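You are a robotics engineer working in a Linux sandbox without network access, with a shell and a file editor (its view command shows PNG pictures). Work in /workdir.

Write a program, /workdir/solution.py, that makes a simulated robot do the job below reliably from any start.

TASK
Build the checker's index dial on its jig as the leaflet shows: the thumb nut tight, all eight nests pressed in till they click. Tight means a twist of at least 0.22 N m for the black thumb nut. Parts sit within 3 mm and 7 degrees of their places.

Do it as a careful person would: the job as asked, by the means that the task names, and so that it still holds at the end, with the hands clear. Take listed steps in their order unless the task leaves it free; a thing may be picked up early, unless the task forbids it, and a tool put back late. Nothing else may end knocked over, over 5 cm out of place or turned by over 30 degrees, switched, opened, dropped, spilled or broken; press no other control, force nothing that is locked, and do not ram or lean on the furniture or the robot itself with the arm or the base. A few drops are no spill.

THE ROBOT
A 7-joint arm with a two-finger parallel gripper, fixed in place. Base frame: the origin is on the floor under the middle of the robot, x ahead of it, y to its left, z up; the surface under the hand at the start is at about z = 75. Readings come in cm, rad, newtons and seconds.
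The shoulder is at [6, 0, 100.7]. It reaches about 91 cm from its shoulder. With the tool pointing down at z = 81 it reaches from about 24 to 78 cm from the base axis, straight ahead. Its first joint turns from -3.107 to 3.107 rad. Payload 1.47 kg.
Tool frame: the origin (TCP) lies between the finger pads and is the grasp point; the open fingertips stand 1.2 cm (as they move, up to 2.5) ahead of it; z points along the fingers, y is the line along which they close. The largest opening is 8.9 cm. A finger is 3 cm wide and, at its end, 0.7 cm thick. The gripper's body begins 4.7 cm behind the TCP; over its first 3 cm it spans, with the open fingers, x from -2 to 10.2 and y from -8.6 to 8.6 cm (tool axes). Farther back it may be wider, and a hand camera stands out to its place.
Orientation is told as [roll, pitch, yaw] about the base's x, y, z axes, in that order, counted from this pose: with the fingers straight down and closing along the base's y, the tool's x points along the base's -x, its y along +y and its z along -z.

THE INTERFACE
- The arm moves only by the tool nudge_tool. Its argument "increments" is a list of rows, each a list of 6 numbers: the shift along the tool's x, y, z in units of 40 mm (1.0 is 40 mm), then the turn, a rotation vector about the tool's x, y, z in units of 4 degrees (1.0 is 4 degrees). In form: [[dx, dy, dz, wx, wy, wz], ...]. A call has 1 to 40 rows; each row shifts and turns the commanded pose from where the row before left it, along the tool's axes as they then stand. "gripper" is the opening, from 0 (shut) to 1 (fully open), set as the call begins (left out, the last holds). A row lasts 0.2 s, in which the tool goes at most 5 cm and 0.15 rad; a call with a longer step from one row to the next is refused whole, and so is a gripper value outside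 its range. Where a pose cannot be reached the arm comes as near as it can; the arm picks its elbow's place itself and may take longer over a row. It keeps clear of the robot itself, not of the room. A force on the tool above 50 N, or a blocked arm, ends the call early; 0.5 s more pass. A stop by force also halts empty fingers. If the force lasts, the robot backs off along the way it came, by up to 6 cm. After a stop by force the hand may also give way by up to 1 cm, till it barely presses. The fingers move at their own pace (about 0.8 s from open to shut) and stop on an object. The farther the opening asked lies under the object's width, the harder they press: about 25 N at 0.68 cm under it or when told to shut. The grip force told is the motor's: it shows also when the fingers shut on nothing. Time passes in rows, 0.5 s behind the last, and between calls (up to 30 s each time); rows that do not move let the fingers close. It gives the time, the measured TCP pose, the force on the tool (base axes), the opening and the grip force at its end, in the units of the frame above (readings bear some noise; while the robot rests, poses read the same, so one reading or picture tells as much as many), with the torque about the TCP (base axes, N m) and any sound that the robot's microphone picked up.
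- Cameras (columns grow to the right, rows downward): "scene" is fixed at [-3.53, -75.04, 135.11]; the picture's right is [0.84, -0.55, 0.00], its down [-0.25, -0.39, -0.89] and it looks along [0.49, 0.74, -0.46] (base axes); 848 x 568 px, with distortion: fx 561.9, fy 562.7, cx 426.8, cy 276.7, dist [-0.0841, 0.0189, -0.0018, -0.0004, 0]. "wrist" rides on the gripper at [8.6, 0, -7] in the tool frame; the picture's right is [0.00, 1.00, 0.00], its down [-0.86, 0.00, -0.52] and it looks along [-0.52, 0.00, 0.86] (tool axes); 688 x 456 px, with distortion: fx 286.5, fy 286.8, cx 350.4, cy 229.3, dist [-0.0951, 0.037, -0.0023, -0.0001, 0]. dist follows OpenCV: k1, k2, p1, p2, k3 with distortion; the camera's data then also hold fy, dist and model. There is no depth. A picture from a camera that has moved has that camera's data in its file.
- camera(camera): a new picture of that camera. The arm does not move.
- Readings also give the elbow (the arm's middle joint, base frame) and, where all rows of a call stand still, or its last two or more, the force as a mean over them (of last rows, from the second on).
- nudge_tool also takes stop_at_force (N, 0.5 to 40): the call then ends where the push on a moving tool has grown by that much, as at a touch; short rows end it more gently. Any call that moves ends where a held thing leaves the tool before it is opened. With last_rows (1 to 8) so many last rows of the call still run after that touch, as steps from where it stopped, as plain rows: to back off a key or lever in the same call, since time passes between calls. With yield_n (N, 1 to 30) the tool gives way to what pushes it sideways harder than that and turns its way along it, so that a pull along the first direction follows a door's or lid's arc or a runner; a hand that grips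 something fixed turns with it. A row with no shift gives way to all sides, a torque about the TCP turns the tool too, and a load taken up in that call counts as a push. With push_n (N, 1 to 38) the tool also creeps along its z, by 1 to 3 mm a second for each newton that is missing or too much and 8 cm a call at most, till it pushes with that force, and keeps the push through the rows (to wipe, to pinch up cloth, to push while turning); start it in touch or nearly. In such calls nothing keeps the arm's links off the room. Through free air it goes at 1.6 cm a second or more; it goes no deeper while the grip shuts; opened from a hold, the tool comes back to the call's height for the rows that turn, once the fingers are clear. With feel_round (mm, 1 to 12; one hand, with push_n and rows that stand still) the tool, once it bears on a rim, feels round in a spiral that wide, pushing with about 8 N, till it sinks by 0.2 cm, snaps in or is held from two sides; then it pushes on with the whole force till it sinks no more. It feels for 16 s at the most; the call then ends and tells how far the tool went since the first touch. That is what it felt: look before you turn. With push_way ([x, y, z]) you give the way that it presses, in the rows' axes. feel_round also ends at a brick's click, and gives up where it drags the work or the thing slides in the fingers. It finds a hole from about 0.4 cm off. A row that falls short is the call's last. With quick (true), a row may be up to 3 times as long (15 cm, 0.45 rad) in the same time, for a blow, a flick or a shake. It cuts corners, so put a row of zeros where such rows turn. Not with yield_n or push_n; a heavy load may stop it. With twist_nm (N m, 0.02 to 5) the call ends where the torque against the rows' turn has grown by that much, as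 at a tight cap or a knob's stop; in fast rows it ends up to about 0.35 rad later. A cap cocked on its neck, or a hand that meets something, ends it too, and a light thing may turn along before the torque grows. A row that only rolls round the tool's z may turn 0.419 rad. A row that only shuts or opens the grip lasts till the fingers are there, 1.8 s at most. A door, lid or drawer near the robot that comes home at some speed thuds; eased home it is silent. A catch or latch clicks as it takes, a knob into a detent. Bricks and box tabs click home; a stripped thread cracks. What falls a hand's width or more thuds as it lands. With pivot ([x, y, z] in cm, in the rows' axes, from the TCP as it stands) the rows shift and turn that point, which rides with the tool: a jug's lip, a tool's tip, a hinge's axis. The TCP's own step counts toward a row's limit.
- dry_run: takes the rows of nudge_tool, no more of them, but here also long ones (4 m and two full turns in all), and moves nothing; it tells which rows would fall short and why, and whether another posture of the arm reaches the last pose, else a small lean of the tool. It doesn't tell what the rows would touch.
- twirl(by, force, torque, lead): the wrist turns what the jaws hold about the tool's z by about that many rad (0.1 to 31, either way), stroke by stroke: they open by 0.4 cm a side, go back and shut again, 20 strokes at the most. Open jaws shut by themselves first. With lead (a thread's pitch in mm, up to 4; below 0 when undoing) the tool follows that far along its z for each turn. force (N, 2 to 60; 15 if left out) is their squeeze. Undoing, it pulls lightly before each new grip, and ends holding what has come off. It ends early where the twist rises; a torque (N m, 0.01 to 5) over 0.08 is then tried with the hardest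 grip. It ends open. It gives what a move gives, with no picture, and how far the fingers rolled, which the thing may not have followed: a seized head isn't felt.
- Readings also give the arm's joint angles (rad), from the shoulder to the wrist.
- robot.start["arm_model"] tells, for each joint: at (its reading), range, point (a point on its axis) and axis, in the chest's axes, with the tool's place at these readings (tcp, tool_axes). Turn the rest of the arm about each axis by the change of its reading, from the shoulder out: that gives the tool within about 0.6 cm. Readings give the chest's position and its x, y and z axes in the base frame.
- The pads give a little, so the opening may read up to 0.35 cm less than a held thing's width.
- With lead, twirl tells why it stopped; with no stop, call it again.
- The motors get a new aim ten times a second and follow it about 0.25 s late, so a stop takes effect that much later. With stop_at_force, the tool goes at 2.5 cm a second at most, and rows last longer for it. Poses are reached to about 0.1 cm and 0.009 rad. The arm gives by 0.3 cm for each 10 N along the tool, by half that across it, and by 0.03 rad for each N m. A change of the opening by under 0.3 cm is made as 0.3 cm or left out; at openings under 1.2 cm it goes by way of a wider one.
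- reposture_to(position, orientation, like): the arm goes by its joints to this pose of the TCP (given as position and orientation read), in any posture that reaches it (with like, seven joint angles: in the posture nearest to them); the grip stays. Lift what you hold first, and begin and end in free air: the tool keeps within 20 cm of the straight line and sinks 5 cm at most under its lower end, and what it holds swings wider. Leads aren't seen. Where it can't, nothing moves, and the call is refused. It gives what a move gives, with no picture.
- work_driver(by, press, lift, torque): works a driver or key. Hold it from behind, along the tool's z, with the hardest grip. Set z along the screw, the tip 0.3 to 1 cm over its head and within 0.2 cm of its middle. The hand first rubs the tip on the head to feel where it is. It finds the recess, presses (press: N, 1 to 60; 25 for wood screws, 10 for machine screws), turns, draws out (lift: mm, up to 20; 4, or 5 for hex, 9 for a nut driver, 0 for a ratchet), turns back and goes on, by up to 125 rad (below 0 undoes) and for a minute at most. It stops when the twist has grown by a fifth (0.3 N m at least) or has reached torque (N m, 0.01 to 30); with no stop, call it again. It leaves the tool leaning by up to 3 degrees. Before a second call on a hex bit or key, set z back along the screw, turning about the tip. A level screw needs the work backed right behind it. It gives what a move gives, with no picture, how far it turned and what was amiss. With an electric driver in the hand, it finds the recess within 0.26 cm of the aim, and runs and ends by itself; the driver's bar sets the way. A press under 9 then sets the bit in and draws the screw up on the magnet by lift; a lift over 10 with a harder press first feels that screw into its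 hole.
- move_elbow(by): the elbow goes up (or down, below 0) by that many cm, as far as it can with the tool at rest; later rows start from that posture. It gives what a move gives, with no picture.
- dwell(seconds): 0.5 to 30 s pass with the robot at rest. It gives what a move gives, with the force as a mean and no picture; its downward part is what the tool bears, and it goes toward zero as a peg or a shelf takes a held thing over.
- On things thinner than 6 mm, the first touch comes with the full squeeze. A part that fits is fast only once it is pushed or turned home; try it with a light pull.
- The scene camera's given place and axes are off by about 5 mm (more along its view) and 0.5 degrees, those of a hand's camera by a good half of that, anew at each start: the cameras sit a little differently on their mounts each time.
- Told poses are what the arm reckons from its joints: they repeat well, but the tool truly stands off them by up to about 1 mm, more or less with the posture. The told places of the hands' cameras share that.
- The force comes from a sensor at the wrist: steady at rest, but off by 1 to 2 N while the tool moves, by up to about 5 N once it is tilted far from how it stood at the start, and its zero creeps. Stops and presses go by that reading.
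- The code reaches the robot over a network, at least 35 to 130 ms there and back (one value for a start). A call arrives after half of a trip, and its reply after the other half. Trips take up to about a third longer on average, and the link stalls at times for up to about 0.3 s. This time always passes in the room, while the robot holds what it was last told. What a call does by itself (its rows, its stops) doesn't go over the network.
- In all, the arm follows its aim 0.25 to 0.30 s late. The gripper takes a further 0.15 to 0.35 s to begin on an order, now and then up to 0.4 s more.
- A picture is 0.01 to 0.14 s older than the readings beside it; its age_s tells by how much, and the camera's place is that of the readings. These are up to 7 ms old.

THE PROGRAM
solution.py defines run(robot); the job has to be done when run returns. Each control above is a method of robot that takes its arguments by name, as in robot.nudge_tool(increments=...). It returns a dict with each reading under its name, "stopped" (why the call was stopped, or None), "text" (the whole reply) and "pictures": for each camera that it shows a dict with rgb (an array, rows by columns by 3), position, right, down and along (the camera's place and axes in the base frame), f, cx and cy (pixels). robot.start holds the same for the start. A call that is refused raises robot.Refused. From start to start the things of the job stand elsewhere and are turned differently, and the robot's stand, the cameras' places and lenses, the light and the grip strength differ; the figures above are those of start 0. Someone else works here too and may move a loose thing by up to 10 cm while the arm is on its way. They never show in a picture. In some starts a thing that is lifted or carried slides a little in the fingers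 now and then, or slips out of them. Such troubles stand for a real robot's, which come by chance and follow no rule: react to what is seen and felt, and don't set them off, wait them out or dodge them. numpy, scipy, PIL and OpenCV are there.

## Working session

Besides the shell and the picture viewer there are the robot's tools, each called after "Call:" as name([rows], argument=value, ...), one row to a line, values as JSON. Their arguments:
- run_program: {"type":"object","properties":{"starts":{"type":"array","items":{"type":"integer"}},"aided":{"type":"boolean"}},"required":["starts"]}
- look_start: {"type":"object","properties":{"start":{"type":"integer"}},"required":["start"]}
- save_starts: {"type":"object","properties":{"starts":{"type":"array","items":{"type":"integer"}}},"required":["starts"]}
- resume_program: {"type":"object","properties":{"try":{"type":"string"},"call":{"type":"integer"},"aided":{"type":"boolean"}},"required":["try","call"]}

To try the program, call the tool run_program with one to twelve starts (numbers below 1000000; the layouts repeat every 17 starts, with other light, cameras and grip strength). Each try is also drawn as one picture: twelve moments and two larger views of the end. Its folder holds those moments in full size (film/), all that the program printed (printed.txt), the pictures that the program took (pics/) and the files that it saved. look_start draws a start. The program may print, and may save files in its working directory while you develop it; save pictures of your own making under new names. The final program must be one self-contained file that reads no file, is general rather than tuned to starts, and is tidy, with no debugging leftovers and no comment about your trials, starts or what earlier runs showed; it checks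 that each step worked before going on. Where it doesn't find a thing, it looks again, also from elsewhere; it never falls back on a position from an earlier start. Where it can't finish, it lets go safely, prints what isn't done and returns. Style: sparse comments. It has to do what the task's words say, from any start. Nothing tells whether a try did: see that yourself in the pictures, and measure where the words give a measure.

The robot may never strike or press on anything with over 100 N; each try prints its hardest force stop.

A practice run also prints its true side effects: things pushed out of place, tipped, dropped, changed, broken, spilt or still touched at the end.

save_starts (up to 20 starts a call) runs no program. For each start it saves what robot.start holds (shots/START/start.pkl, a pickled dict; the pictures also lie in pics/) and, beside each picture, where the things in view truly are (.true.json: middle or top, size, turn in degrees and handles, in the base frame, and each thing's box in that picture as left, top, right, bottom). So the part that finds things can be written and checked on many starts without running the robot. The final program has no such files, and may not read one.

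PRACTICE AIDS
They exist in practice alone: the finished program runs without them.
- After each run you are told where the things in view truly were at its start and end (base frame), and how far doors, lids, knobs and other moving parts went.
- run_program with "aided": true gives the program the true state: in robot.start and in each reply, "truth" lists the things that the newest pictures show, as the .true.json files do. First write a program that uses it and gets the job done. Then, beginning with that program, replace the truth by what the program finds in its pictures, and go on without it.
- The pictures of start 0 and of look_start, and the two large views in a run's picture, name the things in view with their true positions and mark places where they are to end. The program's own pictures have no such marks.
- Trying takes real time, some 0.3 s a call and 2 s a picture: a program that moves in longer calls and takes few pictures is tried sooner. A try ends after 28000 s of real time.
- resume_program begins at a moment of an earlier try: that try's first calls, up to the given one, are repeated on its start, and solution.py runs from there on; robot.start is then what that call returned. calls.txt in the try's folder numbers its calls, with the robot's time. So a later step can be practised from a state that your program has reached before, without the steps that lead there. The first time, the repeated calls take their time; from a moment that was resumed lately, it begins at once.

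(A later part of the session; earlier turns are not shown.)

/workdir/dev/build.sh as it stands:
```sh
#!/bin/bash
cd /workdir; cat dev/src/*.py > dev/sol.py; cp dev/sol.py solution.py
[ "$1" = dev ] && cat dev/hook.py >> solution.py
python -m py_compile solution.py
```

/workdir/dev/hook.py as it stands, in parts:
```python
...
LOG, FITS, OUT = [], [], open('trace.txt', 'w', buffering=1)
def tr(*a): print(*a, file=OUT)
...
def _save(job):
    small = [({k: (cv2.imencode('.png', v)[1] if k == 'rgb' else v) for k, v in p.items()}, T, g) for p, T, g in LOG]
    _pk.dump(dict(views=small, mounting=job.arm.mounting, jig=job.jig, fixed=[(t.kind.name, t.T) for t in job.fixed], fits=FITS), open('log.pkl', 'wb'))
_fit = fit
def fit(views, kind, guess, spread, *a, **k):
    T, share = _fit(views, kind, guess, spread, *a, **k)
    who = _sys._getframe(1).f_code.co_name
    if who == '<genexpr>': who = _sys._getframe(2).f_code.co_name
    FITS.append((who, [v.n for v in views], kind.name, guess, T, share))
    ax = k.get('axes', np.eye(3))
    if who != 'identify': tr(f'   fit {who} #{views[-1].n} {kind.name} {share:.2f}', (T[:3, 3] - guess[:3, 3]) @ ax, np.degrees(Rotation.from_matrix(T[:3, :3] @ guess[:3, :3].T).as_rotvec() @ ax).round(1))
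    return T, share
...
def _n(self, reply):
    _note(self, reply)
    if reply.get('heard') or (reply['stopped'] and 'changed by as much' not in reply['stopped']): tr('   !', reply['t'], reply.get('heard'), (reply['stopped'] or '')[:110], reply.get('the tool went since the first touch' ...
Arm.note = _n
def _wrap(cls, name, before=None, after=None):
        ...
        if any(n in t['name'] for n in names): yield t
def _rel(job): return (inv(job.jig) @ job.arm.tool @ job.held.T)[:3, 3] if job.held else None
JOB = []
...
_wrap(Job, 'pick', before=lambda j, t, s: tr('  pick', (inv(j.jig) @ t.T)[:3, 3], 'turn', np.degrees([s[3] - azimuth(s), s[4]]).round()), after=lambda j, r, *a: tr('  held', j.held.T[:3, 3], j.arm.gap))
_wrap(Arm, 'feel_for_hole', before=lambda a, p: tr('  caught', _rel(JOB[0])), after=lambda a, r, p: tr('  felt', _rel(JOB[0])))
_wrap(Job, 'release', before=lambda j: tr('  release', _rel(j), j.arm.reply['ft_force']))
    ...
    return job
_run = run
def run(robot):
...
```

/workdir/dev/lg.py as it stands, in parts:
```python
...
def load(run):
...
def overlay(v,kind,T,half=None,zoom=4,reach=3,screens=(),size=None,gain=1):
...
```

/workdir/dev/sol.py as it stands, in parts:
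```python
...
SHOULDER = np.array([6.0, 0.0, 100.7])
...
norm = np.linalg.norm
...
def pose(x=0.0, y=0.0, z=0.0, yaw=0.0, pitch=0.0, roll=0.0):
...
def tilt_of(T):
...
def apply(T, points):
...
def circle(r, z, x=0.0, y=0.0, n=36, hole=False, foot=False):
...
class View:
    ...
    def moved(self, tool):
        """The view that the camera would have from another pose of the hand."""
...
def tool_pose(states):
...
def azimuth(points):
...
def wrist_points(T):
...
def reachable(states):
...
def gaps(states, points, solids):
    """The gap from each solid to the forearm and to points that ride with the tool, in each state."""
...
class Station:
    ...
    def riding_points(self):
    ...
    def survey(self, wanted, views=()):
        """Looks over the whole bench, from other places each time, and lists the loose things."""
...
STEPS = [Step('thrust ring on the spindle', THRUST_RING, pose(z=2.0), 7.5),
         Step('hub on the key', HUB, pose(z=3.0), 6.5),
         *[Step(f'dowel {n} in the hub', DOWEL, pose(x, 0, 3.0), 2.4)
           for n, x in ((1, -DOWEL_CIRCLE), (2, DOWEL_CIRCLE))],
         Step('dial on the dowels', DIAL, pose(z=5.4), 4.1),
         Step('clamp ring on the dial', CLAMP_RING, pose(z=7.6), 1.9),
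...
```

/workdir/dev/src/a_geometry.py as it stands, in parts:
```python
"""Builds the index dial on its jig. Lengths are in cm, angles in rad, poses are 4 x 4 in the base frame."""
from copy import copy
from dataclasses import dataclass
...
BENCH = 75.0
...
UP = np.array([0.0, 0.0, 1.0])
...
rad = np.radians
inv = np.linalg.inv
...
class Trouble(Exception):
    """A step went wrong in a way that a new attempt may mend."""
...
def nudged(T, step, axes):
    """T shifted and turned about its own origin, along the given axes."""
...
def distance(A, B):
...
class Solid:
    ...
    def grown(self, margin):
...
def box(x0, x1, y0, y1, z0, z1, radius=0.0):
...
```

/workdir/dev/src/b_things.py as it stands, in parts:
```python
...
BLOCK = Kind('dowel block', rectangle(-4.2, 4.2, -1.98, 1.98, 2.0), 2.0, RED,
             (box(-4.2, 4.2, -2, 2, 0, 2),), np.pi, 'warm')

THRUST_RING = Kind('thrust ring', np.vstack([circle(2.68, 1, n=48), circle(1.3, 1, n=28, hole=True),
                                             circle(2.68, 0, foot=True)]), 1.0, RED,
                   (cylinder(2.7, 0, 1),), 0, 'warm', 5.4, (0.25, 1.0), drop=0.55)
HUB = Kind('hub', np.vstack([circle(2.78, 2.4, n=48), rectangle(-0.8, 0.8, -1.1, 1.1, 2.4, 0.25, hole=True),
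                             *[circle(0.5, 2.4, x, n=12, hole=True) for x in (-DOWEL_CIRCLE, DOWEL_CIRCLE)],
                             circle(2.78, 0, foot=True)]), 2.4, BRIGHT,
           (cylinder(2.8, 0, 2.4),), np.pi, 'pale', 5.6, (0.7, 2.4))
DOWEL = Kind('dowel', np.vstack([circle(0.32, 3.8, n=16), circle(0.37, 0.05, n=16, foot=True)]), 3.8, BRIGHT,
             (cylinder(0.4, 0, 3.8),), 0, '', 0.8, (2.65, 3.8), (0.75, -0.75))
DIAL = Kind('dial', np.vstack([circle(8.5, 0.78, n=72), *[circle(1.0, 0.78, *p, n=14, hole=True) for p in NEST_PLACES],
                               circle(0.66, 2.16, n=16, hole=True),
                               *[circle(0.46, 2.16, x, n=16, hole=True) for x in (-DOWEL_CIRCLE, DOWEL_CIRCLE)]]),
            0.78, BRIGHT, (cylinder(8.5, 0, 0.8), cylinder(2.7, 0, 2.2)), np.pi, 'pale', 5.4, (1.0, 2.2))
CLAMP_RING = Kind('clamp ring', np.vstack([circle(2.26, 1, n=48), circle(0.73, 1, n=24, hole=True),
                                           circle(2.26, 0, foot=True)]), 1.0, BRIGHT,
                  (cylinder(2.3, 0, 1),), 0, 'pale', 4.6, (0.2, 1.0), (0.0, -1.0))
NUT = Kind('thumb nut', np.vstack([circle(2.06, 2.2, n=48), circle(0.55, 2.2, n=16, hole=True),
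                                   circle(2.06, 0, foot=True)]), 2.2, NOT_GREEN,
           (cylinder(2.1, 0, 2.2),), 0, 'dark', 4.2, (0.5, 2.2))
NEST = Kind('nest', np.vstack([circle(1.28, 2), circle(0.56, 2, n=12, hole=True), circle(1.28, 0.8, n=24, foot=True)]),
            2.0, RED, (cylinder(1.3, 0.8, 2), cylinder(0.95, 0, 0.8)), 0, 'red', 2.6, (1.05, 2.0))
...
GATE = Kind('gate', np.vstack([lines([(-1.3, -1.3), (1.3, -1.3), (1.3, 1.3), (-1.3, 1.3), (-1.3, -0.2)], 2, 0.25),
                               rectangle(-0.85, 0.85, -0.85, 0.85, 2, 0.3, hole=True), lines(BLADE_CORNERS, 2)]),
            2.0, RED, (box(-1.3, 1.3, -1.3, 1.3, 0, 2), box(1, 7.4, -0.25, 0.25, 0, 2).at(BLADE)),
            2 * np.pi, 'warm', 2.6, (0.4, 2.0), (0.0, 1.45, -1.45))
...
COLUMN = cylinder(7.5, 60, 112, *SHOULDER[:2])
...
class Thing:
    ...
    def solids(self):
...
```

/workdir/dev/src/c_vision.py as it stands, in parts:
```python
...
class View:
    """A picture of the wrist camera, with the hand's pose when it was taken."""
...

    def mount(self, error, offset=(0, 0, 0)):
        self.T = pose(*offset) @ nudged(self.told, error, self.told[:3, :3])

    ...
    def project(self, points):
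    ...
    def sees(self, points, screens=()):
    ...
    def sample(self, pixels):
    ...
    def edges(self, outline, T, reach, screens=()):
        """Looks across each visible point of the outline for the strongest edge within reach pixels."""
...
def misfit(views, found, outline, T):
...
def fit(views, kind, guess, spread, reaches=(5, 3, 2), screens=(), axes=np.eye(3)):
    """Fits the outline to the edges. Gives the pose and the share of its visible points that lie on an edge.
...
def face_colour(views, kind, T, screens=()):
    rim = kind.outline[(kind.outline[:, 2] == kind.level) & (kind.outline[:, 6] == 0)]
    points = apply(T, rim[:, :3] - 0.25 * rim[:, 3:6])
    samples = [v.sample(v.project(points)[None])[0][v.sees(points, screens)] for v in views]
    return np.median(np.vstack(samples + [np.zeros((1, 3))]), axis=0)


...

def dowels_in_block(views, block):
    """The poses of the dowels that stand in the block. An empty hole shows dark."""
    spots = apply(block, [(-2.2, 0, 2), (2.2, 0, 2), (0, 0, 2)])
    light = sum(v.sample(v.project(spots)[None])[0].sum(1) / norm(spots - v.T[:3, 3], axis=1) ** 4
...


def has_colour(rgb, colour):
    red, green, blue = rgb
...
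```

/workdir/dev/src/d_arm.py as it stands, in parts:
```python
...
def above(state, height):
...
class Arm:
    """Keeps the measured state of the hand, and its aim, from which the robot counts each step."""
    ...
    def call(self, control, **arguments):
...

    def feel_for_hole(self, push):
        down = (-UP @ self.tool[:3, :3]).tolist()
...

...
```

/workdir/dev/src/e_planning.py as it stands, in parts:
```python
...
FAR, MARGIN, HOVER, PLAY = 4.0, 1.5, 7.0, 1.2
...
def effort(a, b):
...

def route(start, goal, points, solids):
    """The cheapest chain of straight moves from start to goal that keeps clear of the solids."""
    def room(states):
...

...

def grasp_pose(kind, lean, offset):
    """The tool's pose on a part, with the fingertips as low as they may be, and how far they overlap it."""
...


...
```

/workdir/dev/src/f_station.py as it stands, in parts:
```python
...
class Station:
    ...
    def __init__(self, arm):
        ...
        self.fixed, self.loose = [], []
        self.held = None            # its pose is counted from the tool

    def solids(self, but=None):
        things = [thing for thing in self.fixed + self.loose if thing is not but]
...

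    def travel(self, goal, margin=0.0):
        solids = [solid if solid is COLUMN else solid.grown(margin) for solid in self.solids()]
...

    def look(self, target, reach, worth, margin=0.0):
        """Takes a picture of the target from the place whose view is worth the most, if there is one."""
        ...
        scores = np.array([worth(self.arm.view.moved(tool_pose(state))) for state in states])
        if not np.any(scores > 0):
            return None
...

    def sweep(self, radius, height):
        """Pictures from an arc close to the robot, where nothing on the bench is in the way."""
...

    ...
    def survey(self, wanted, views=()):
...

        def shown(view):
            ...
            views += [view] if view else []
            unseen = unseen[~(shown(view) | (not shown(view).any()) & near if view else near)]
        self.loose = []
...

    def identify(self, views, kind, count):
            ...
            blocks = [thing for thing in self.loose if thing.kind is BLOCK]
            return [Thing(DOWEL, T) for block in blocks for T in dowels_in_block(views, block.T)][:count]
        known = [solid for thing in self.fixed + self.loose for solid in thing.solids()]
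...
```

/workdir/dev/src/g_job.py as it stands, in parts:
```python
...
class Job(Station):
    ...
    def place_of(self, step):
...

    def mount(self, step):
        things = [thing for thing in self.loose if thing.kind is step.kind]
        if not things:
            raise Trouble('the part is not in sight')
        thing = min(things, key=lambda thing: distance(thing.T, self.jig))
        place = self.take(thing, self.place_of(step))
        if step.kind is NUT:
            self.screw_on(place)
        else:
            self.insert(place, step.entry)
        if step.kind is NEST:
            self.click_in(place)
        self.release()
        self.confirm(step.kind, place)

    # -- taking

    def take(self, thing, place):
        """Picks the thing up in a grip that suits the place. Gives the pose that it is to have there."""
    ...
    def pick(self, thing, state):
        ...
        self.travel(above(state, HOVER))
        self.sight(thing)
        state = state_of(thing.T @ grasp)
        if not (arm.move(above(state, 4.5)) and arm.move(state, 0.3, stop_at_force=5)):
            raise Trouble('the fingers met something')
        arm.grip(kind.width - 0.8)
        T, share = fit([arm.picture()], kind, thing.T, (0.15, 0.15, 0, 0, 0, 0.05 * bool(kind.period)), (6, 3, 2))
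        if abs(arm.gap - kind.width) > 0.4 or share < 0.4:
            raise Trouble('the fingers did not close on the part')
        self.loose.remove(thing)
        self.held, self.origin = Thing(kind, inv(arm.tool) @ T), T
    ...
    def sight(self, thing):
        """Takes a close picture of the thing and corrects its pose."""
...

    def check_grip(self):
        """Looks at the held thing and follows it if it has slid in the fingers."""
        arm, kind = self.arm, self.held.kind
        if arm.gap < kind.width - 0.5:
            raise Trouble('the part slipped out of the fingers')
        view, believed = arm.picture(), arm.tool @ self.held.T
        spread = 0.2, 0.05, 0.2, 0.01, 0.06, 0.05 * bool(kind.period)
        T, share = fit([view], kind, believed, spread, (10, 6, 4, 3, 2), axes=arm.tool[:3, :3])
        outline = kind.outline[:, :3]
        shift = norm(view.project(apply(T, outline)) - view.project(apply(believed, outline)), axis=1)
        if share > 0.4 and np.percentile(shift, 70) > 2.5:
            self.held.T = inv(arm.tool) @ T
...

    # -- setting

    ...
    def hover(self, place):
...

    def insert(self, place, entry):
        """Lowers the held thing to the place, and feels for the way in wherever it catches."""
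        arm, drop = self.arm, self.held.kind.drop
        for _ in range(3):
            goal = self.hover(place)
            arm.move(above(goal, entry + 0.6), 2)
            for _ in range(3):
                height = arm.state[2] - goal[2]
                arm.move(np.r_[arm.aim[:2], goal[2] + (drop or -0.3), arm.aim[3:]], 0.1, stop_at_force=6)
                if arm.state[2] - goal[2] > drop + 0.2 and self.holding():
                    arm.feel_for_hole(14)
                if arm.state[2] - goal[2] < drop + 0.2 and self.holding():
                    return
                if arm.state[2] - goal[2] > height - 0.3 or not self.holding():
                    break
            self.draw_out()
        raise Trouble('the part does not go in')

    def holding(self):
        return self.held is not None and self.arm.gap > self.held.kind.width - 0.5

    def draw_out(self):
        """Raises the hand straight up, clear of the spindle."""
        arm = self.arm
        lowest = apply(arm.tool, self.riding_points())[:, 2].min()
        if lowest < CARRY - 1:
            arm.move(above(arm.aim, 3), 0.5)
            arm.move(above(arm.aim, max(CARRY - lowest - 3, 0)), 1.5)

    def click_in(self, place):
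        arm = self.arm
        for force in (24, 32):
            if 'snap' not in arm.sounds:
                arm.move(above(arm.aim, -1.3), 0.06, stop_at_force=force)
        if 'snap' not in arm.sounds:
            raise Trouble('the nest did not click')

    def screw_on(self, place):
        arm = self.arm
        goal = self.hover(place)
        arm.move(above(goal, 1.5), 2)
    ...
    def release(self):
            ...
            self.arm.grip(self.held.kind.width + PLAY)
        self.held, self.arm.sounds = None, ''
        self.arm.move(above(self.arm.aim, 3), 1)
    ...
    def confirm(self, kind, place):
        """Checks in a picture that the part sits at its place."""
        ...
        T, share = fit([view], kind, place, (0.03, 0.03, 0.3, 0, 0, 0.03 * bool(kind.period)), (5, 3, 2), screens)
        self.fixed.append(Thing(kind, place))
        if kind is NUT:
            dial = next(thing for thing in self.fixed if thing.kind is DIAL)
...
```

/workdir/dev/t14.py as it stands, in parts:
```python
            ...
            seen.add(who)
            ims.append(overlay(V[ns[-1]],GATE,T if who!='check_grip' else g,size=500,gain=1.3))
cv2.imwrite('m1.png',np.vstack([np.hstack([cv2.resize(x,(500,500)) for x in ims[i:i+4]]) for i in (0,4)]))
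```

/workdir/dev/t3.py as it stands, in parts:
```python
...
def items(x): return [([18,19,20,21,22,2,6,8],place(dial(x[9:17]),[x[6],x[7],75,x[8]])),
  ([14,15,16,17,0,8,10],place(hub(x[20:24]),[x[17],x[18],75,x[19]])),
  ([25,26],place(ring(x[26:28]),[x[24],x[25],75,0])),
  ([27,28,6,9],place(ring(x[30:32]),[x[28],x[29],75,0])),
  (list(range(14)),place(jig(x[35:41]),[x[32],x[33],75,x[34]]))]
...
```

View /workdir/dev/m1.png

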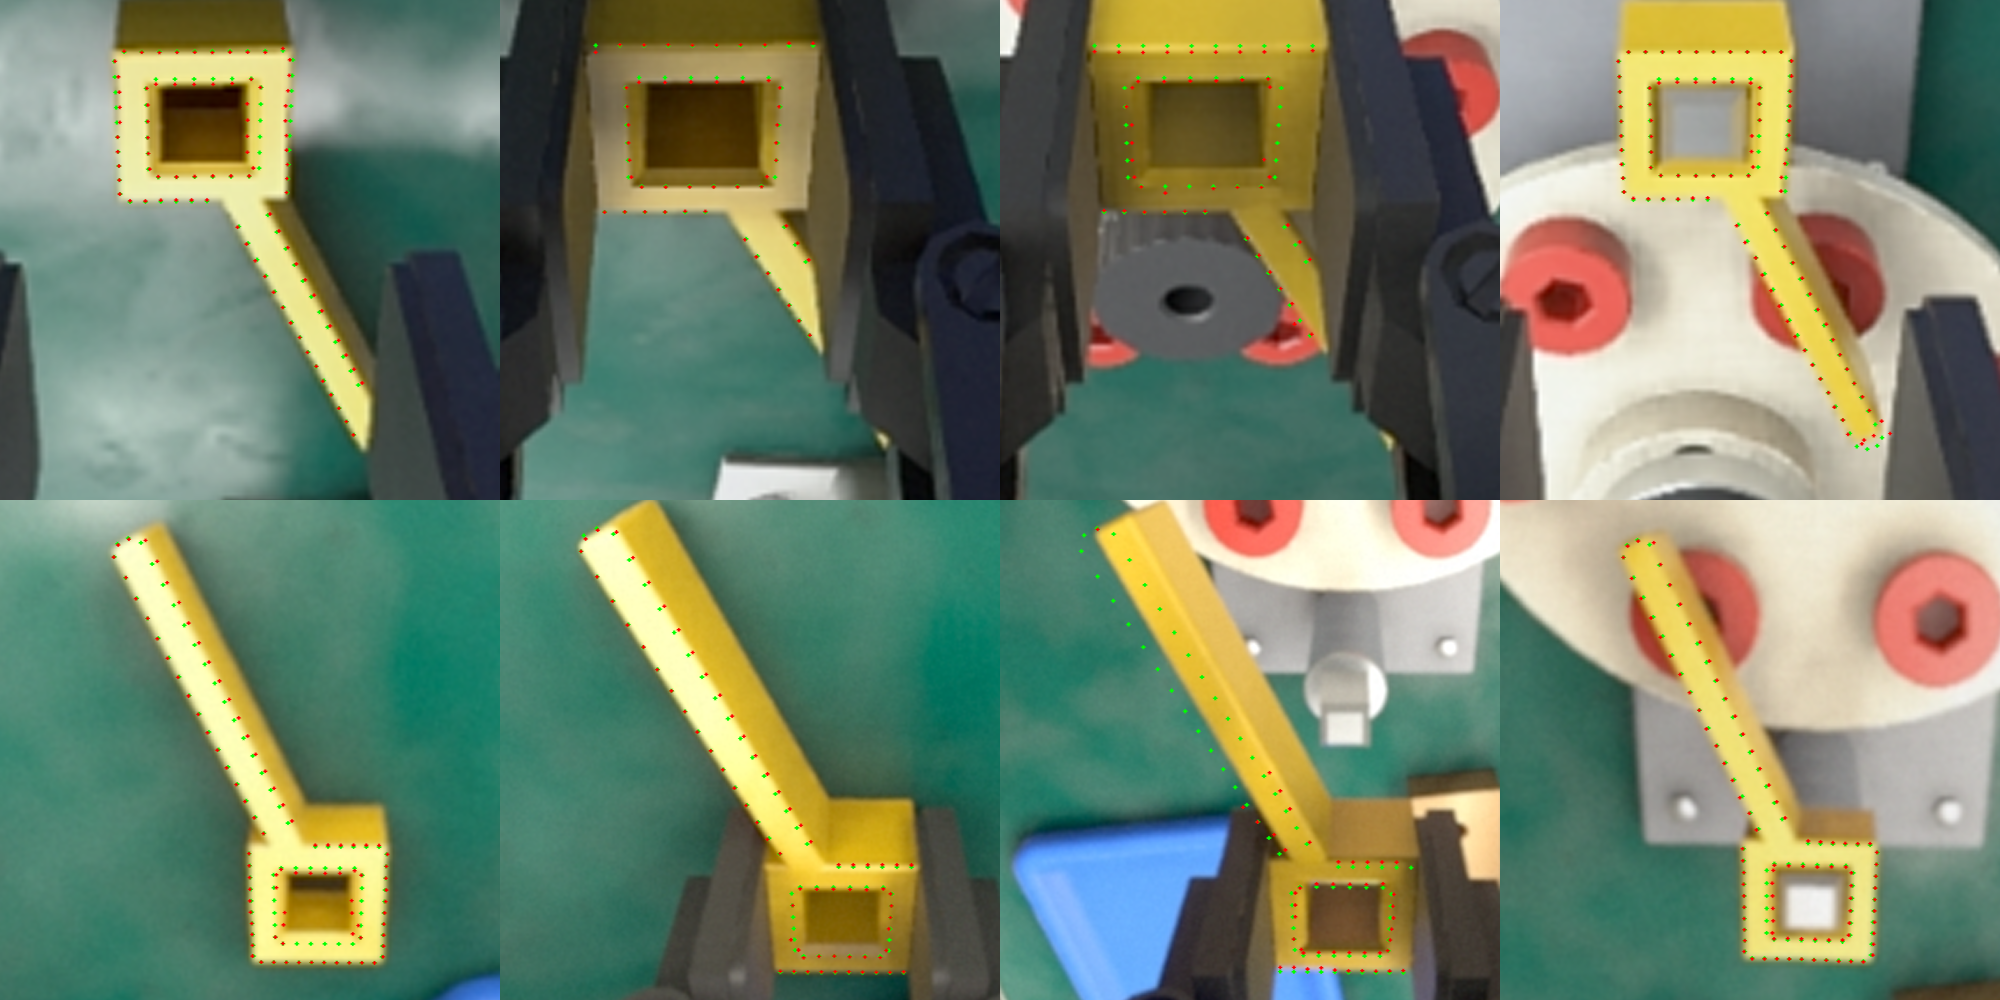

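```bash
cd /workdir; cat > dev/t15.py <<'E'
from lg import *
import sys
runs=sys.argv[1:] 
D=[load(r) for r in runs]
M={'thrust ring':[(2.68,1,{}),(1.3,1,dict(hole=True)),(2.66,0.03,dict(foot=True))],
 'hub':[(2.78,2.4,{}),(2.78,0,dict(foot=True))],
 'clamp ring':[(2.26,1,{}),(.73,1,dict(hole=True)),(2.26,0,dict(foot=True))],
 'thumb nut':[(2.06,2.2,{}),(.55,2.2,dict(hole=True)),(2.06,0.8,dict(foot=True))],
 'nest':[(1.28,2,{}),(.5,2,dict(hole=True)),(0.85,0.0,dict(foot=True))],
 'dowel':[(.32,3.8,{}),(0.37,0.05,dict(foot=True))]}
for name,cs in M.items():
    data=[]
    for d,V in D:
        for who,ns,n,g,T,sh in d['fits']:
            if n==name and who in('sight','pick','check_grip') and sh>0.5 and not(who=='check_grip' and tilt_of(T)>0.15) and not (name=='dowel' and who!='check_grip'):
                if data and data[-1][0] is V[ns[-1]]: continue
                data.append((V[ns[-1]],g if who=='check_grip' else T,who))
    x=np.r_[np.array([c[:2] for c in cs]).ravel(),np.zeros(2*len(data))]; x0=x.copy(); k=2*len(cs)
    def outl(x): return np.vstack([circle(x[2*i],x[2*i+1],n=48,**c[2]) for i,c in enumerate(cs)])
    def P(x,j): return pose(*x[k+2*j:k+2*j+2])@data[j][1]
    for reach in (4,3,2,2):
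        found=[v.edges(outl(x),P(x,j),reach) for j,(v,T,w) in enumerate(data)]
        def res(x):
            o=outl(x)
            return np.concatenate([misfit([v],[found[j]],o,P(x,j))[0] for j,(v,T,w) in enumerate(data)]+[(x-x0)[:k]/0.1,(x[k:])/0.02])
        x=least_squares(res,x,loss='soft_l1',f_scale=0.7,max_nfev=10).x
    r=res(x)
    print(name,len(data),x[:k].round(3),'rms',r.std().round(2),'shift sd',x[k:].std().round(3))
E
cd dev; python t15.py 015_start17 015_start19 015_start20 015_start21
```

```text
thrust ring 12 [2.689 1.001 1.271 0.94  2.676 0.102] rms 0.52 shift sd 0.023
hub 12 [2.808 2.367 2.788 0.047] rms 0.56 shift sd 0.03
clamp ring 9 [2.292 0.964 0.735 1.007 2.272 0.025] rms 0.47 shift sd 0.017
thumb nut 9 [2.055 2.193 0.597 2.215 2.081 0.825] rms 0.54 shift sd 0.023
nest 53 [1.3   1.994 0.494 1.958 1.016 0.288] rms 0.46 shift sd 0.019
dowel 6 [0.281 3.784 0.413 0.1  ] rms 0.58 shift sd 0.038
```

```bash
cd /workdir; cat > dev/t16.py <<'E'
from lg import *
import sol, pickle
KINDS={k.name:k for k in vars(sol).values() if isinstance(k,Kind)}
def unsnap(run,tag):
    class U(pickle.Unpickler):
        def persistent_load(self,p):
            return {'kind':lambda:KINDS[p[1]],'robot':lambda:None,'img':lambda:np.zeros(p[1],np.float32),'step':lambda:next(s for s in STEPS if s.title==p[1])}[p[0]]()
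        def find_class(self,mod,name): return getattr(sol,name) if name in('Thing','Job','Arm','View','Solid') else super().find_class(mod,name)
    return U(open(glob.glob(f'/workdir/runs/{run}*/snap_{tag}*.pkl')[0],'rb')).load()
class FakeArm:
    def __init__(s,a): s.__dict__.update(a.__dict__)
    def grip(s,g): s.gap=g
    def move(s,goal,*a,**k): s.aim=s.state=goal.copy(); s.tool=tool_pose(goal); print('  move',goal); return True
    def raise_elbow(s): pass
    def picture(s): s.view=s.view.moved(s.tool); return s.view
if __name__=='__main__':
    j=unsnap('015_start20','2_'); j.arm=FakeArm(j.arm); print(j.arm.aim)
    r=sol.route
    def rt(a,b,p,so):
        try: return r(a,b,p,so)
        except Trouble: print('FAIL',a,b,gaps(np.array([a,b]),p,so).round(1), np.degrees([a[3]-azimuth(a),b[3]-azimuth(b)]),norm(b[:2]-SHOULDER[:2])); raise
    sol.route=rt
    j.survey({})
E
cd dev; python t16.py 2>&1 | tail -20
```

```text
FAIL [ 58.464 -23.255 101.825   3.519   0.262   0.   ] [ 46.252  48.437 101.131   4.603   0.262   0.   ] [[4.  4.  4.  4.  4.  4.  4.  4.  4.  4.  4.  4.  4.  3.5 4.  4.  4.  4.  4.  4.  4.  4.  4.  4.  4.  4.  4.  4.  4.  4.  4.  4.  4.  4.  4.  4.  4.  4.  4.  4. ]
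 [4.  4.  4.  4.  4.  4.  4.  4.  4.  4.  4.  4.  4.  4.  4.  4.  4.  4.  4.  4.  4.  4.  4.  4.  4.  4.  4.  4.  4.  4.  4.  4.  4.  4.  4.  4.  4.  4.  4.  4. ]] [225.525 213.487] 62.97954228788826
Traceback (most recent call last):
  File "/workdir/dev/t16.py", line 23, in <module>
    j.survey({})
    ~~~~~~~~^^^^
  File "/workdir/dev/sol.py", line 752, in survey
    view = self.look(unseen[near].mean(0), self.random.uniform(30, 38), lambda v: shown(v).sum() - 2)
  File "/workdir/dev/sol.py", line 688, in look
    self.travel(states[np.argmax(scores)], margin)
    ~~~~~~~~~~~^^^^^^^^^^^^^^^^^^^^^^^^^^^^^^^^^^^
  File "/workdir/dev/sol.py", line 666, in travel
    for state in route(self.arm.aim, goal, self.riding_points(), solids):
                 ~~~~~^^^^^^^^^^^^^^^^^^^^^^^^^^^^^^^^^^^^^^^^^^^^^^^^^^
  File "/workdir/dev/t16.py", line 20, in rt
    try: return r(a,b,p,so)
                ~^^^^^^^^^^
  File "/workdir/dev/sol.py", line 583, in route
    raise Trouble('no clear way for the hand')
sol.Trouble: no clear way for the hand
```

```bash
cd /workdir/dev; cat > t17.py <<'E'
from t16 import *
j=unsnap('015_start20','2_'); j.arm=FakeArm(j.arm); j.arm.gap=8.9
a=np.array([58.464,-23.255,101.825,3.519,.262,0]); b=np.array([46.252,48.437,101.131,4.603,.262,0])
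so=j.solids(); p=j.riding_points()
for e in (a,b):
    print('stretch',norm(wrist_points(tool_pose(e))-SHOULDER))
    for r in (45,32):
      for z in (19,33):
        s=azimuth(e); n=np.array([6+r*np.cos(s),r*np.sin(s),75+z,e[3],0,0]); st=np.linspace(e,n,20)
        g=gaps(st,p,so); print(r,z,reachable(st).astype(int),g.min().round(1),g.min(0).argmin())
E
python t17.py
```

```text
stretch 51.42229162929739
45 19 [1 1 1 1 1 1 1 1 1 1 1 1 1 1 1 1 1 1 1 1] -0.4 13
45 33 [1 1 1 1 1 1 1 1 1 1 1 1 1 1 1 1 1 1 1 1] -0.4 13
32 19 [1 1 1 1 1 1 1 1 1 1 1 1 1 1 1 1 1 1 1 1] 0.0 13
32 33 [1 1 1 1 1 1 1 1 1 1 1 1 1 1 1 1 1 1 1 1] 0.0 13
stretch 55.21288051352627
45 19 [1 1 1 1 1 1 1 1 1 1 1 1 1 1 1 1 1 1 1 1] 4.0 0
45 33 [1 1 1 1 1 1 1 1 1 1 1 1 1 1 1 1 1 1 1 1] 4.0 0
32 19 [1 1 1 1 1 1 1 1 1 1 1 1 1 1 1 1 1 1 1 1] 4.0 0
32 33 [1 1 1 1 1 1 1 1 1 1 1 1 1 1 1 1 1 1 1 1] 4.0 0
```

```bash
cd /workdir; ls runs/015_start19/pics | head -8; ls runs/015_start19/pics | wc -l; du -sh runs; df -h . | tail -1; nproc; cat shots/0/pics/*wrist*.true.json 2>/dev/null | head -c 1500; ls shots/0 shots/0/pics
```

```text
000_scene.json
000_scene.png
000_wrist.json
000_wrist.png
007_wrist.json
007_wrist.png
009_wrist.json
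009_wrist.png
170
832M	runs
/dev/vda        252G  2.3G   79G   3% /
2
{"time_s": 0.0, "things": [{"name": "bronze thrust ring", "centre": [27.2, -2.9, 75.5], "size": [5.4, 5.4, 1.0], "yaw": -61.0, "tilt": 0, "foot_top_z": [75.0, 76.0], "box": [507, 59, 551, 103]}, {"name": "dial hub", "centre": [27.3, 12.1, 76.2], "size": [5.6, 5.6, 2.4], "yaw": 32.0, "tilt": 0, "foot_top_z": [75.0, 77.4], "box": [606, 58, 670, 107]}, {"name": "index dial", "centre": [31.8, 33.0, 76.1], "size": [17.0, 17.0, 2.2], "yaw": -91.0, "tilt": 0, "foot_top_z": [75.0, 77.2], "box": [684, 104, 706, 170]}, {"name": "steel clamp ring", "centre": [44.5, 21.8, 75.5], "size": [4.6, 4.6, 1.0], "yaw": 93.0, "tilt": 0, "foot_top_z": [75.0, 76.0], "box": [617, 182, 651, 208]}, {"name": "steel dowel", "centre": [44.5, -17.0, 77.4], "size": [0.8, 0.8, 3.8], "yaw": -58.0, "tilt": 0, "foot_top_z": [75.5, 79.3], "box": [414, 195, 422, 207]}, {"name": "steel dowel", "centre": [46.8, -20.7, 77.4], "size": [0.8, 0.8, 3.8], "yaw": -58.0, "tilt": 0, "foot_top_z": [75.5, 79.3], "box": [390, 208, 398, 220]}, {"name": "yellow reject gate", "centre": [58.6, -33.9, 76.0], "size": [8.1, 4.7, 2.0], "yaw": 24.0, "tilt": 0, "foot_top_z": [75.0, 77.0], "box": [296, 249, 338, 283]}, {"name": "red nest", "centre": [26.9, -15.9, 76.3], "size": [2.6, 2.6, 2.0], "yaw": -91.0, "tilt": 0, "foot_top_z": [75.3, 77.3], "box": [428, 66, 451, 89]}, {"name": "red nest", "centre": [26.8, -21.1, 76.3], "size": [2.6, 2.6, 2.0], "yaw": -91.0, "tilt": 0, "foot_top_z": [75.3, 77.3], "box": [390, 64, 411, 87]}, {"name":shots/0:
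pics
start.pkl

shots/0/pics:
000_scene.json
000_scene.png
000_scene.true.json
000_wrist.json
000_wrist.png
000_wrist.true.json
```

```bash
cd /workdir; python - <<'E'
import re
def sub(f,a,b,n=1):
    s=open('dev/src/'+f).read(); assert a in s,(f,a); open('dev/src/'+f,'w').write(s.replace(a,b) if n==0 else s.replace(a,b,n))
# outlines
sub('b_things.py',"""np.vstack([circle(2.68, 1, n=48), circle(1.3, 1, n=28, hole=True),
                                             circle(2.68, 0, foot=True)])""","""np.vstack([circle(2.69, 1, n=48), circle(1.27, 0.94, n=28, hole=True),
                                             circle(2.68, 0.1, foot=True)])""")
sub('b_things.py',"circle(2.78, 2.4, n=48)","circle(2.8, 2.37, n=48)")
sub('b_things.py',"circle(2.78, 0, foot=True)","circle(2.79, 0.05, foot=True)")
sub('b_things.py',"circle(0.32, 3.8, n=16), circle(0.37, 0.05, n=16, foot=True)","circle(0.29, 3.79, n=16), circle(0.4, 0.1, n=16, foot=True)")
sub('b_things.py',"circle(2.26, 1, n=48)","circle(2.29, 0.97, n=48)")
sub('b_things.py',"circle(2.26, 0, foot=True)","circle(2.27, 0.03, foot=True)")
sub('b_things.py',"circle(0.55, 2.2, n=16, hole=True)","circle(0.59, 2.2, n=16, hole=True)")
sub('b_things.py',"circle(2.06, 0, foot=True)","circle(2.08, 0.82, foot=True)")
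sub('b_things.py',"circle(1.28, 2), circle(0.56, 2, n=12, hole=True), circle(1.28, 0.8, n=24, foot=True)","circle(1.3, 2), circle(0.49, 1.96, n=12, hole=True), circle(1.01, 0.28, n=24, foot=True)")
sub('c_vision.py',"(kind.outline[:, 2] == kind.level)","(np.abs(kind.outline[:, 2] - kind.level) < 0.1)")
E
dev/build.sh dev; cd dev; cat > t18.py <<'E'
from lg import *
import sys
KK={k.name:k for k in (THRUST_RING,HUB,DOWEL,DIAL,CLAMP_RING,NUT,NEST,GATE)}
for run in sys.argv[1:]:
    d,V=load(run); c=0
    for who,ns,name,g,T,sh in d['fits']:
        if who=='check_grip':
            c+=name=='nest'
            if c>3 and name=='nest': continue
            v=V[ns[-1]]; k=KK[name]; ax=v.tool[:3,:3]
            ray=apply(g,[0,0,k.level/2])-v.T[:3,3]; ray/=norm(ray); y=ax[:,1]; A=np.c_[np.cross(y,ray),y,ray]
            T0,s0=fit([v],k,g,(0.1,0.06,0,0,0,0),(4,3,2),axes=A)
            T1,s1=fit([v],k,g,(0.2,0.05,0.2,0.01,0.06,0.05*bool(k.period)),(10,6,4,3,2),axes=ax)
            print(run[-2:],ns[-1],f'{name:12s}',((T0-g)[:3,3]@A)[:2].round(2),round(s0,2),'|',((T1-g)[:3,3]@ax).round(2),np.degrees(Rotation.from_matrix(T1[:3,:3]@g[:3,:3].T).as_rotvec()@ax).round(1),round(s1,2))
E
python t18.py 015_start17 015_start19 015_start21
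```

```text
17 15 thrust ring  [-0.03  0.02] 0.95 | [-0.09  0.03  0.04] [-0. -1. -0.] 0.97
17 19 hub          [0.01 0.07] 0.88 | [-0.04  0.06  0.04] [ 0.2 -0.6  0.4] 0.82
17 23 dowel        [-0.   -0.03] 0.9 | [-0.25 -0.04  0.45] [0.5 2.2 0. ] 0.95
17 27 dowel        [ 0.01 -0.01] 0.9 | [-0.04 -0.1   0.07] [1.4 0.5 0. ] 1.0
17 31 dial         [-0.02 -0.02] 0.71 | [-0.05 -0.02  0.03] [-0.2 -0.3 -0.1] 0.88
17 35 clamp ring   [0.04 0.01] 0.91 | [-0.02  0.01  0.06] [-0.2 -1.2 -0. ] 0.93
17 39 thumb nut    [-0.02 -0.02] 0.79 | [-0.05  0.04  0.02] [-1.2 -0.2  0. ] 0.83
17 43 nest         [0.03 0.01] 0.96 | [0.01 0.02 0.07] [-0.1  3.2 -0. ] 0.84
17 44 nest         [-0.1  0.1] 0.35 | [-0.07 -0.1  -0.33] [ 0.9 -1.2 -0. ] 0.88
19 15 thrust ring  [-0.06  0.06] 0.95 | [-0.05  0.06 -0.04] [ 0.2 -0.2  0. ] 0.96
19 16 thrust ring  [0.05 0.05] 0.3 | [-0.13  0.07 -0.33] [ -2.1 -30.2   0. ] 0.98
19 20 hub          [-0.01  0.07] 0.75 | [-0.05  0.08  0.01] [-0.  -0.7 -0.1] 0.84
19 24 dowel        [0.01 0.06] 1.0 | [-0.06  0.03  0.1 ] [ 0.4  0.5 -0. ] 1.0
19 34 dowel        [ 0.01 -0.03] 0.95 | [-0.05 -0.04  0.12] [ 0.2  1.1 -0. ] 0.95
19 38 dial         [ 0.05 -0.  ] 0.9 | [ 0.01 -0.    0.07] [ 0.  -0.4  0.1] 0.99
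19 42 clamp ring   [0.02 0.04] 0.9 | [0.   0.03 0.02] [ 0.4 -0.7 -0. ] 0.86
19 46 thumb nut    [0.   0.07] 0.86 | [-0.06  0.06  0.07] [-0.1  0.1  0. ] 0.83
19 50 nest         [-0.03  0.01] 0.92 | [-0.05  0.02 -0.01] [-0.5 -0.3  0. ] 0.9
19 54 nest         [0.02 0.03] 0.96 | [0.01 0.03 0.  ] [ 0.1 -0.5  0. ] 1.0
19 58 nest         [-0.02  0.02] 0.94 | [-0.06  0.02  0.01] [ 0.  -0.5  0. ] 0.96
19 82 gate         [-0.04  0.07] 0.77 | [-0.83  0.05  0.71] [-2.3 -2.5 -2.7] 0.84
21 15 thrust ring  [ 0.01 -0.02] 0.89 | [-0.02 -0.02  0.03] [ 0.  -0.8 -0. ] 0.89
21 19 hub          [-0.04  0.1 ] 0.71 | [-0.1   0.09  0.01] [ 0.1 -1.1  0.2] 0.77
21 23 dowel        [ 0.07 -0.04] 0.9 | [ 0.11 -0.02 -0.01] [-0.3  0.3  0. ] 0.9
21 33 dowel        [-0.07 -0.03] 0.95 | [-0.13 -0.04  0.08] [ 0.1  0.5 -0. ] 0.95
21 37 dial         [0.02 0.02] 0.83 | [ 0.02  0.02 -0.03] [ 0.2 -0.6  0.1] 0.92
21 41 clamp ring   [0.03 0.04] 0.92 | [-0.03  0.03  0.05] [-0.1 -1.4  0. ] 0.95
21 45 thumb nut    [0.05 0.05] 0.73 | [-0.09  0.02  0.15] [-0.1 -0.4 -0. ] 0.8
21 49 nest         [0.02 0.05] 0.9 | [-0.08  0.05  0.15] [ 0.7  2.8 -0. ] 0.84
21 53 nest         [-0.04  0.01] 0.96 | [-0.14  0.03  0.05] [-0.6 -1.  -0. ] 0.9
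21 57 nest         [-0.02  0.02] 0.98 | [-0.13  0.02  0.08] [-0.2 -1.2 -0. ] 0.96
21 82 gate         [0.07 0.11] 0.59 | [-0.19  0.05  0.2 ] [-0.5 -2.3  0.3] 0.84
```

```bash
cd /workdir; python - <<'E'
import re
def sub(f,a,b):
    s=open('dev/src/'+f).read(); assert a in s,(f,a); open('dev/src/'+f,'w').write(s.replace(a,b,1))
def between(f,a,b,new):
    s=open('dev/src/'+f).read(); i=s.index(a); j=s.index(b,i); open('dev/src/'+f,'w').write(s[:i]+new+s[j:])

between('c_vision.py','def dowels_in_block','def has_colour','''def hole_is_empty(view, dowel):
    """An empty hole of the block is much darker than the wood that a dowel in it would hide."""
    mouth, shank = view.sample(view.project(apply(dowel, [[(0, 0, 1.5), (0, 0, 3.1)]])))[0].sum(1)
    return mouth < 0.5 * shank


def pose_in_hand(view, kind, believed):
    """The held part's pose and the fit's share. The believed pose stands unless the picture speaks against it."""
    axes = view.tool[:3, :3]
    ray = apply(believed, kind.level / 2 * UP) - view.T[:3, 3]
    ray /= norm(ray)
    across = np.c_[np.cross(axes[:, 1], ray), axes[:, 1], ray]
    kept, kept_share = fit([view], kind, believed, (0.1, 0.06, 0, 0, 0, 0), (4, 3, 2), axes=across)
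    spread = 0.2, 0.05, 0.2, 0.01, 0.06, 0.05 * bool(kind.period)
    T, share = fit([view], kind, believed, spread, (10, 6, 4, 3, 2), axes=axes)
    if abs((kept - believed)[:3, 3] @ across[:, 0]) < 0.1 and kept_share > max(share - 0.2, 0.6):
        return believed, kept_share
    for x, z, pitch in product((0, -0.5, 0.5), (0, 0.5, 1), (0, -0.25, 0.25)):
        if share < 0.8:
            guess = nudged(believed, np.array([x, 0, z, 0, pitch, 0]), axes)
            T, share = max((T, share), fit([view], kind, guess, spread, (8, 5, 3, 2), axes=axes), key=lambda f: f[1])
    return T, share


''')

between('d_arm.py','    def feel_for_hole','    def raise_elbow','''    def press(self, push, **options):
        down = (-UP @ self.tool[:3, :3]).tolist()
        self.call('nudge_tool', increments=[[0] * 6] * (3 if options else 15), push_n=push, push_way=down, **options)
        self.aim = self.state.copy()

''')

between('e_planning.py','def route(','def grasp_pose','''def waypoints(end, other):
    """Places that may lead from one end of a way towards the other: up, sideways and in towards the robot."""
    turns = [end[3] - azimuth(end), other[3] - azimuth(other)]
    radius = norm((end[:3] - SHOULDER)[:2])
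    nodes = [above(end, lift) for lift in (5, 12)]
    nodes += [end + [9 * np.cos(a), 9 * np.sin(a), 2, 0, 0, 0] for a in azimuth(end) + rad([90, 135, 180, 225, 270])]
    for side, r, z, turn in product((azimuth(end), (azimuth(end) + azimuth(other)) / 2),
                                    (radius, (radius + 32) / 2, 32), (19, 33), turns):
        nodes.append([SHOULDER[0] + r * np.cos(side), r * np.sin(side), BENCH + z, side + turn, 0, 0])
    return nodes


def route(start, goal, trail, points, solids):
    """The cheapest chain of straight moves from start to goal that keeps clear of the solids, or None."""
    def room(states):
        return gaps(states, points, solids).min(1)

    def free(i, j):
        states = np.linspace(nodes[i], nodes[j], int(14 * effort(nodes[i], nodes[j])) + 2)
        margin = min(rooms[i] - 0.2, rooms[j] - 0.2, MARGIN)
        return reachable(states[1:-1]).all() and room(states[::4]).min() > margin and room(states).min() > margin

    nodes = np.array(waypoints(start, goal) + waypoints(goal, start) + list(trail))
    nodes = np.vstack([start, goal, nodes[reachable(nodes) & (room(nodes) > MARGIN + 0.5)]])
    rooms = room(nodes)
    cost, known = effort(nodes[:, None], nodes[None]) + 0.6, set()
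    for _ in range(600):
        total, before = dijkstra(cost, indices=0, return_predecessors=True)
        if np.isinf(total[1]):
            return None
        chain = [1]
        while chain[0]:
            chain.insert(0, before[chain[0]])
        for i, j in zip(chain, chain[1:]):
            if (i, j) not in known and not free(i, j):
                cost[i, j] = cost[j, i] = np.inf
                break
            known.add((i, j))
        else:
            return nodes[chain[1:]]


''')

sub('f_station.py',"        self.held = None            # its pose is counted from the tool\n","        self.held = None            # its pose is counted from the tool\n        self.trail = deque(maxlen=6)\n")
sub('a_geometry.py',"from copy import copy","from collections import deque\nfrom copy import copy")
between('f_station.py','    def travel(','    def look(','''    def way_to(self, goal, margin=0.0):
        solids = [solid if solid is COLUMN else solid.grown(margin) for solid in self.solids()]
        solids.append(box(-100, 100, -100, 100, 0, BENCH + 3))
        return route(self.arm.aim, goal, self.trail, self.riding_points(), solids)

    def follow(self, way):
        if way is None:
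            raise Trouble('there is no clear way for the hand')
        for state in way:
            self.trail.append(self.arm.aim)
            if not self.arm.move(state, 3.5 if self.held else 4.5):
                raise Trouble('the hand was held up on its way')
            self.arm.raise_elbow()

    def travel(self, goal):
        self.follow(self.way_to(goal))

''')
between('f_station.py',"        if not np.any(scores > 0):","    def sweep",'''        states, scores = states[scores > 0], scores[scores > 0]
        scores = scores / scores.max(initial=1e-9) - 0.04 * effort(states, self.arm.aim) - 0.2 * np.abs(states[:, 4])
        for state in states[np.argsort(-scores)[:9:3]]:
            way = self.way_to(state, margin)
            if way is not None:
                self.follow(way)
                return self.arm.picture()
        return None

''')
sub('f_station.py',"unseen = unseen[~(shown(view) | (not shown(view).any()) & near if view else near)]","unseen = unseen[~(shown(view) if view and shown(view).any() else near)]")
sub('f_station.py',"""            return [Thing(DOWEL, T) for block in blocks for T in dowels_in_block(views, block.T)][:count]""",
"""            return [Thing(DOWEL, block.T @ pose(x, 0, 0.5)) for block in blocks for x in (-2.2, 2.2)]""")

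between('g_job.py','    def mount(','    # -- taking','''    def mount(self, step):
        things = [thing for thing in self.loose if thing.kind is step.kind]
        for thing in sorted(things, key=lambda thing: distance(thing.T, self.jig)):
            place = self.take(thing, self.place_of(step))
            if self.held:
                break
        else:
            raise Trouble('the part is not in sight')
        if step.kind is NUT:
            self.screw_on(place)
        else:
            self.insert(place, step.entry)
        self.release()
        self.confirm(step.kind, place)

''')
sub('g_job.py',"""        self.sight(thing)
""","""        self.sight(thing)
        if kind is DOWEL and hole_is_empty(arm.view, thing.T):
            return self.loose.remove(thing)
""")
between('g_job.py','    def check_grip','    # -- setting','''    def check_grip(self):
        """Looks at the held thing and follows it if it has slid in the fingers."""
        arm = self.arm
        if not self.holding():
            raise Trouble('the part slipped out of the fingers')
        T, share = pose_in_hand(arm.picture(), self.held.kind, arm.tool @ self.held.T)
        if share > 0.5:
            self.held.T = inv(arm.tool) @ T
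            self.held.T[1, 3] = 0

''')
between('g_job.py','    def insert','    def holding','''    def insert(self, place, entry):
        for _ in range(3):
            goal = self.hover(place)
            self.arm.move(above(goal, entry + 0.6), 2)
            if self.click_in(goal) if self.held.kind is NEST else self.slide_home(goal):
                return
            self.draw_out()
        raise Trouble('the part does not go in')

    def lower(self, height, force=6):
        self.arm.move(np.r_[self.arm.aim[:2], height, self.arm.aim[3:]], 0.1, stop_at_force=force)

    def slide_home(self, goal):
        """Lowers the held thing to its seat, and feels for the way in wherever it catches."""
        arm, drop = self.arm, self.held.kind.drop
        for _ in range(3):
            start = arm.state[2]
            self.lower(goal[2] + (drop or -0.7))
            if self.holding() and arm.state[2] > goal[2] + drop + 0.2:
                arm.press(14, feel_round=4)
            off = arm.state - goal
            if not self.holding() or norm(off[:2]) > 0.6:
                return False
            if off[2] < drop + 0.2:
                return off[2] > -0.5
            if arm.state[2] > start - 0.3:
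                return False
        return False

    def click_in(self, goal):
        arm = self.arm
        arm.sounds = ''
        self.lower(goal[2] - 0.3)
        if self.holding() and 'snap' not in arm.sounds:
            arm.press(25, feel_round=4)
        if self.holding() and 'snap' not in arm.sounds and arm.state[2] < goal[2] + 0.5:
            arm.press(34)
        return 'snap' in arm.sounds

''')
between('g_job.py','    def click_in(self, place)','    def screw_on','')
sub('g_job.py',"self.held, self.arm.sounds = None, ''","self.held = None")
sub('g_job.py',"""        self.fixed.append(Thing(kind, place))
""","""        if share < 0.5:
            raise Trouble('the part is not seen at its place')
        self.fixed.append(Thing(kind, place))
""")

h=open('dev/hook.py').read()
h=h.replace("_wrap(Arm, 'feel_for_hole', before=lambda a, p: tr('  caught', _rel(JOB[0])), after=lambda a, r, p: tr('  felt', _rel(JOB[0])))","_wrap(Arm, 'press', before=lambda a, p: tr('  caught', _rel(JOB[0])), after=lambda a, r, p: tr('  felt', p, _rel(JOB[0]), a.reply['ft_force']))")
h=h.replace("    if who != 'identify': tr(","    if who not in ('identify', 'pose_in_hand'): tr(")
h=h.replace("def _rel(job)","""TRUTH = {}
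def _pic(self):
    reply = self.robot.camera(camera='wrist')
    self.view = View(reply['pictures']['wrist'], self.tool, self.gap); self.view.mount(*self.mounting)
    TRUTH[self.view.n] = reply.get('truth')
    return self.view
Arm.picture = _pic
_pih = pose_in_hand
def pose_in_hand(view, kind, believed):
    T, share = _pih(view, kind, believed); ax = view.tool[:3, :3]
    FITS.append(('check_grip', [view.n], kind.name, believed, T, share))
    mid = apply(believed, [0, 0, max(s.T[2, 3] + s.half[2] for s in kind.solids) / 2])
    tt = min(TRUTH.get(view.n) or [], key=lambda t: norm(t['centre'] - mid), default=None)
    tr(f'   hand #{view.n} {share:.2f}', 'kept' if T is believed else f"SLID {(T - believed)[:3, 3] @ ax} {np.degrees(Rotation.from_matrix(T[:3, :3] @ believed[:3, :3].T).as_rotvec() @ ax).round(1)}", '' if tt is None else f"true {(tt['centre'] - mid) @ ax} tilt {tt['tilt']}")
    return T, share
_hie = hole_is_empty
def hole_is_empty(view, dowel):
    r = _hie(view, dowel); tr('   hole', view.n, view.sample(view.project(apply(dowel, [[(0, 0, 1.5), (0, 0, 3.1)]])))[0].sum(1), r); return r
def _rel(job)""")
h=h.replace("fits=FITS)","fits=FITS, truth=TRUTH)")
h=h.replace("tr('   !', reply['t'], reply.get('heard'), (reply['stopped'] or '')[:110]","tr('   !', reply['t'], reply.get('heard'), (reply['stopped'] or '')[:60]")
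h=h.replace("_run = run","""_print = print
def print(*a, **k):
    _print(*a, **k)
    if 'file' not in k: _print('PRINT', *a, file=OUT)
_run = run""")
open('dev/hook.py','w').write(h)
E
dev/build.sh dev; cd dev; cat > t19.py <<'E'
from lg import *
for run in ('015_start17','015_start19','015_start21'):
    d,V=load(run)
    for who,ns,name,g,T,sh in d['fits']:
        if who=='sight' and name=='dowel block':
            v=V[ns[-1]]
            print(run,ns,[(v.sample(v.project(apply(T@pose(x,0,.5),[[(0,0,1.5),(0,0,3.1)]])))[0].sum(1).round(), v.sees(apply(T@pose(x,0,.5),[(0,0,1.5),(0,0,3.1)]))) for x in(-2.2,2.2)])
E
python t19.py | uniq; sed -i 's/def rt(a,b,p,so)/def rt(a,b,t,p,so)/; s/return r(a,b,p,so)/return r(a,b,t,p,so)/; s/j.arm=FakeArm(j.arm); print/j.arm=FakeArm(j.arm); j.trail=deque(maxlen=6); print/' t16.py; time python t16.py | tail -3
```

```text
015_start17 [21] [(array([372., 486.], dtype=float32), array([ True,  True])), (array([436., 762.], dtype=float32), array([ True,  True]))]
015_start17 [21] [(array([372., 486.], dtype=float32), array([ True,  True])), (array([435., 763.], dtype=float32), array([ True,  True]))]
015_start17 [25] [(array([155., 568.], dtype=float32), array([ True,  True])), (array([272., 325.], dtype=float32), array([ True,  True]))]
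015_start19 [22] [(array([207., 236.], dtype=float32), array([ True,  True])), (array([210., 233.], dtype=float32), array([ True,  True]))]
015_start19 [32] [(array([220., 261.], dtype=float32), array([ True,  True])), (array([ 51., 397.], dtype=float32), array([ True,  True]))]
015_start21 [21] [(array([365., 504.], dtype=float32), array([ True,  True])), (array([655., 765.], dtype=float32), array([ True,  True]))]
015_start21 [31] [(array([191., 192.], dtype=float32), array([ True,  True])), (array([296., 476.], dtype=float32), array([ True,  True]))]
  move [ 40.5    41.515 103.131   4.603   0.262   0.   ]
  move [ 46.252  48.437 101.131   4.603   0.262   0.   ]
  move [ 30.283  27.443 102.159   4.546   0.      0.   ]
real	0m1.019s
user	0m1.139s
sys	0m0.040s
```

```bash
cd /workdir; python - <<'E'
def sub(f,a,b):
    s=open('dev/src/'+f).read(); assert a in s,(f,a); open('dev/src/'+f,'w').write(s.replace(a,b,1))
sub('c_vision.py',"mouth < 0.5 * shank","mouth < 0.4 * shank")
sub('g_job.py',"""        arm.grip(kind.width - 0.8)
""","""        arm.grip(kind.width - 0.8)
        if kind is DOWEL and arm.gap < 0.3:
            self.release()
            return self.loose.remove(thing)
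""")
E
dev/build.sh dev; cd dev; cat > t14.py <<'E'
from lg import *
d,V=load('015_start21'); ims=[]
for who,ns,name,g,T,sh in d['fits']:
    if who=='sight' and name=='dowel block': ims.append(overlay(V[ns[-1]],BLOCK,T,size=500))
cv2.imwrite('m1.png',np.hstack([cv2.resize(i,(500,500)) for i in ims[::2]]))
E
python t14.py
```

```text
(no output)
```

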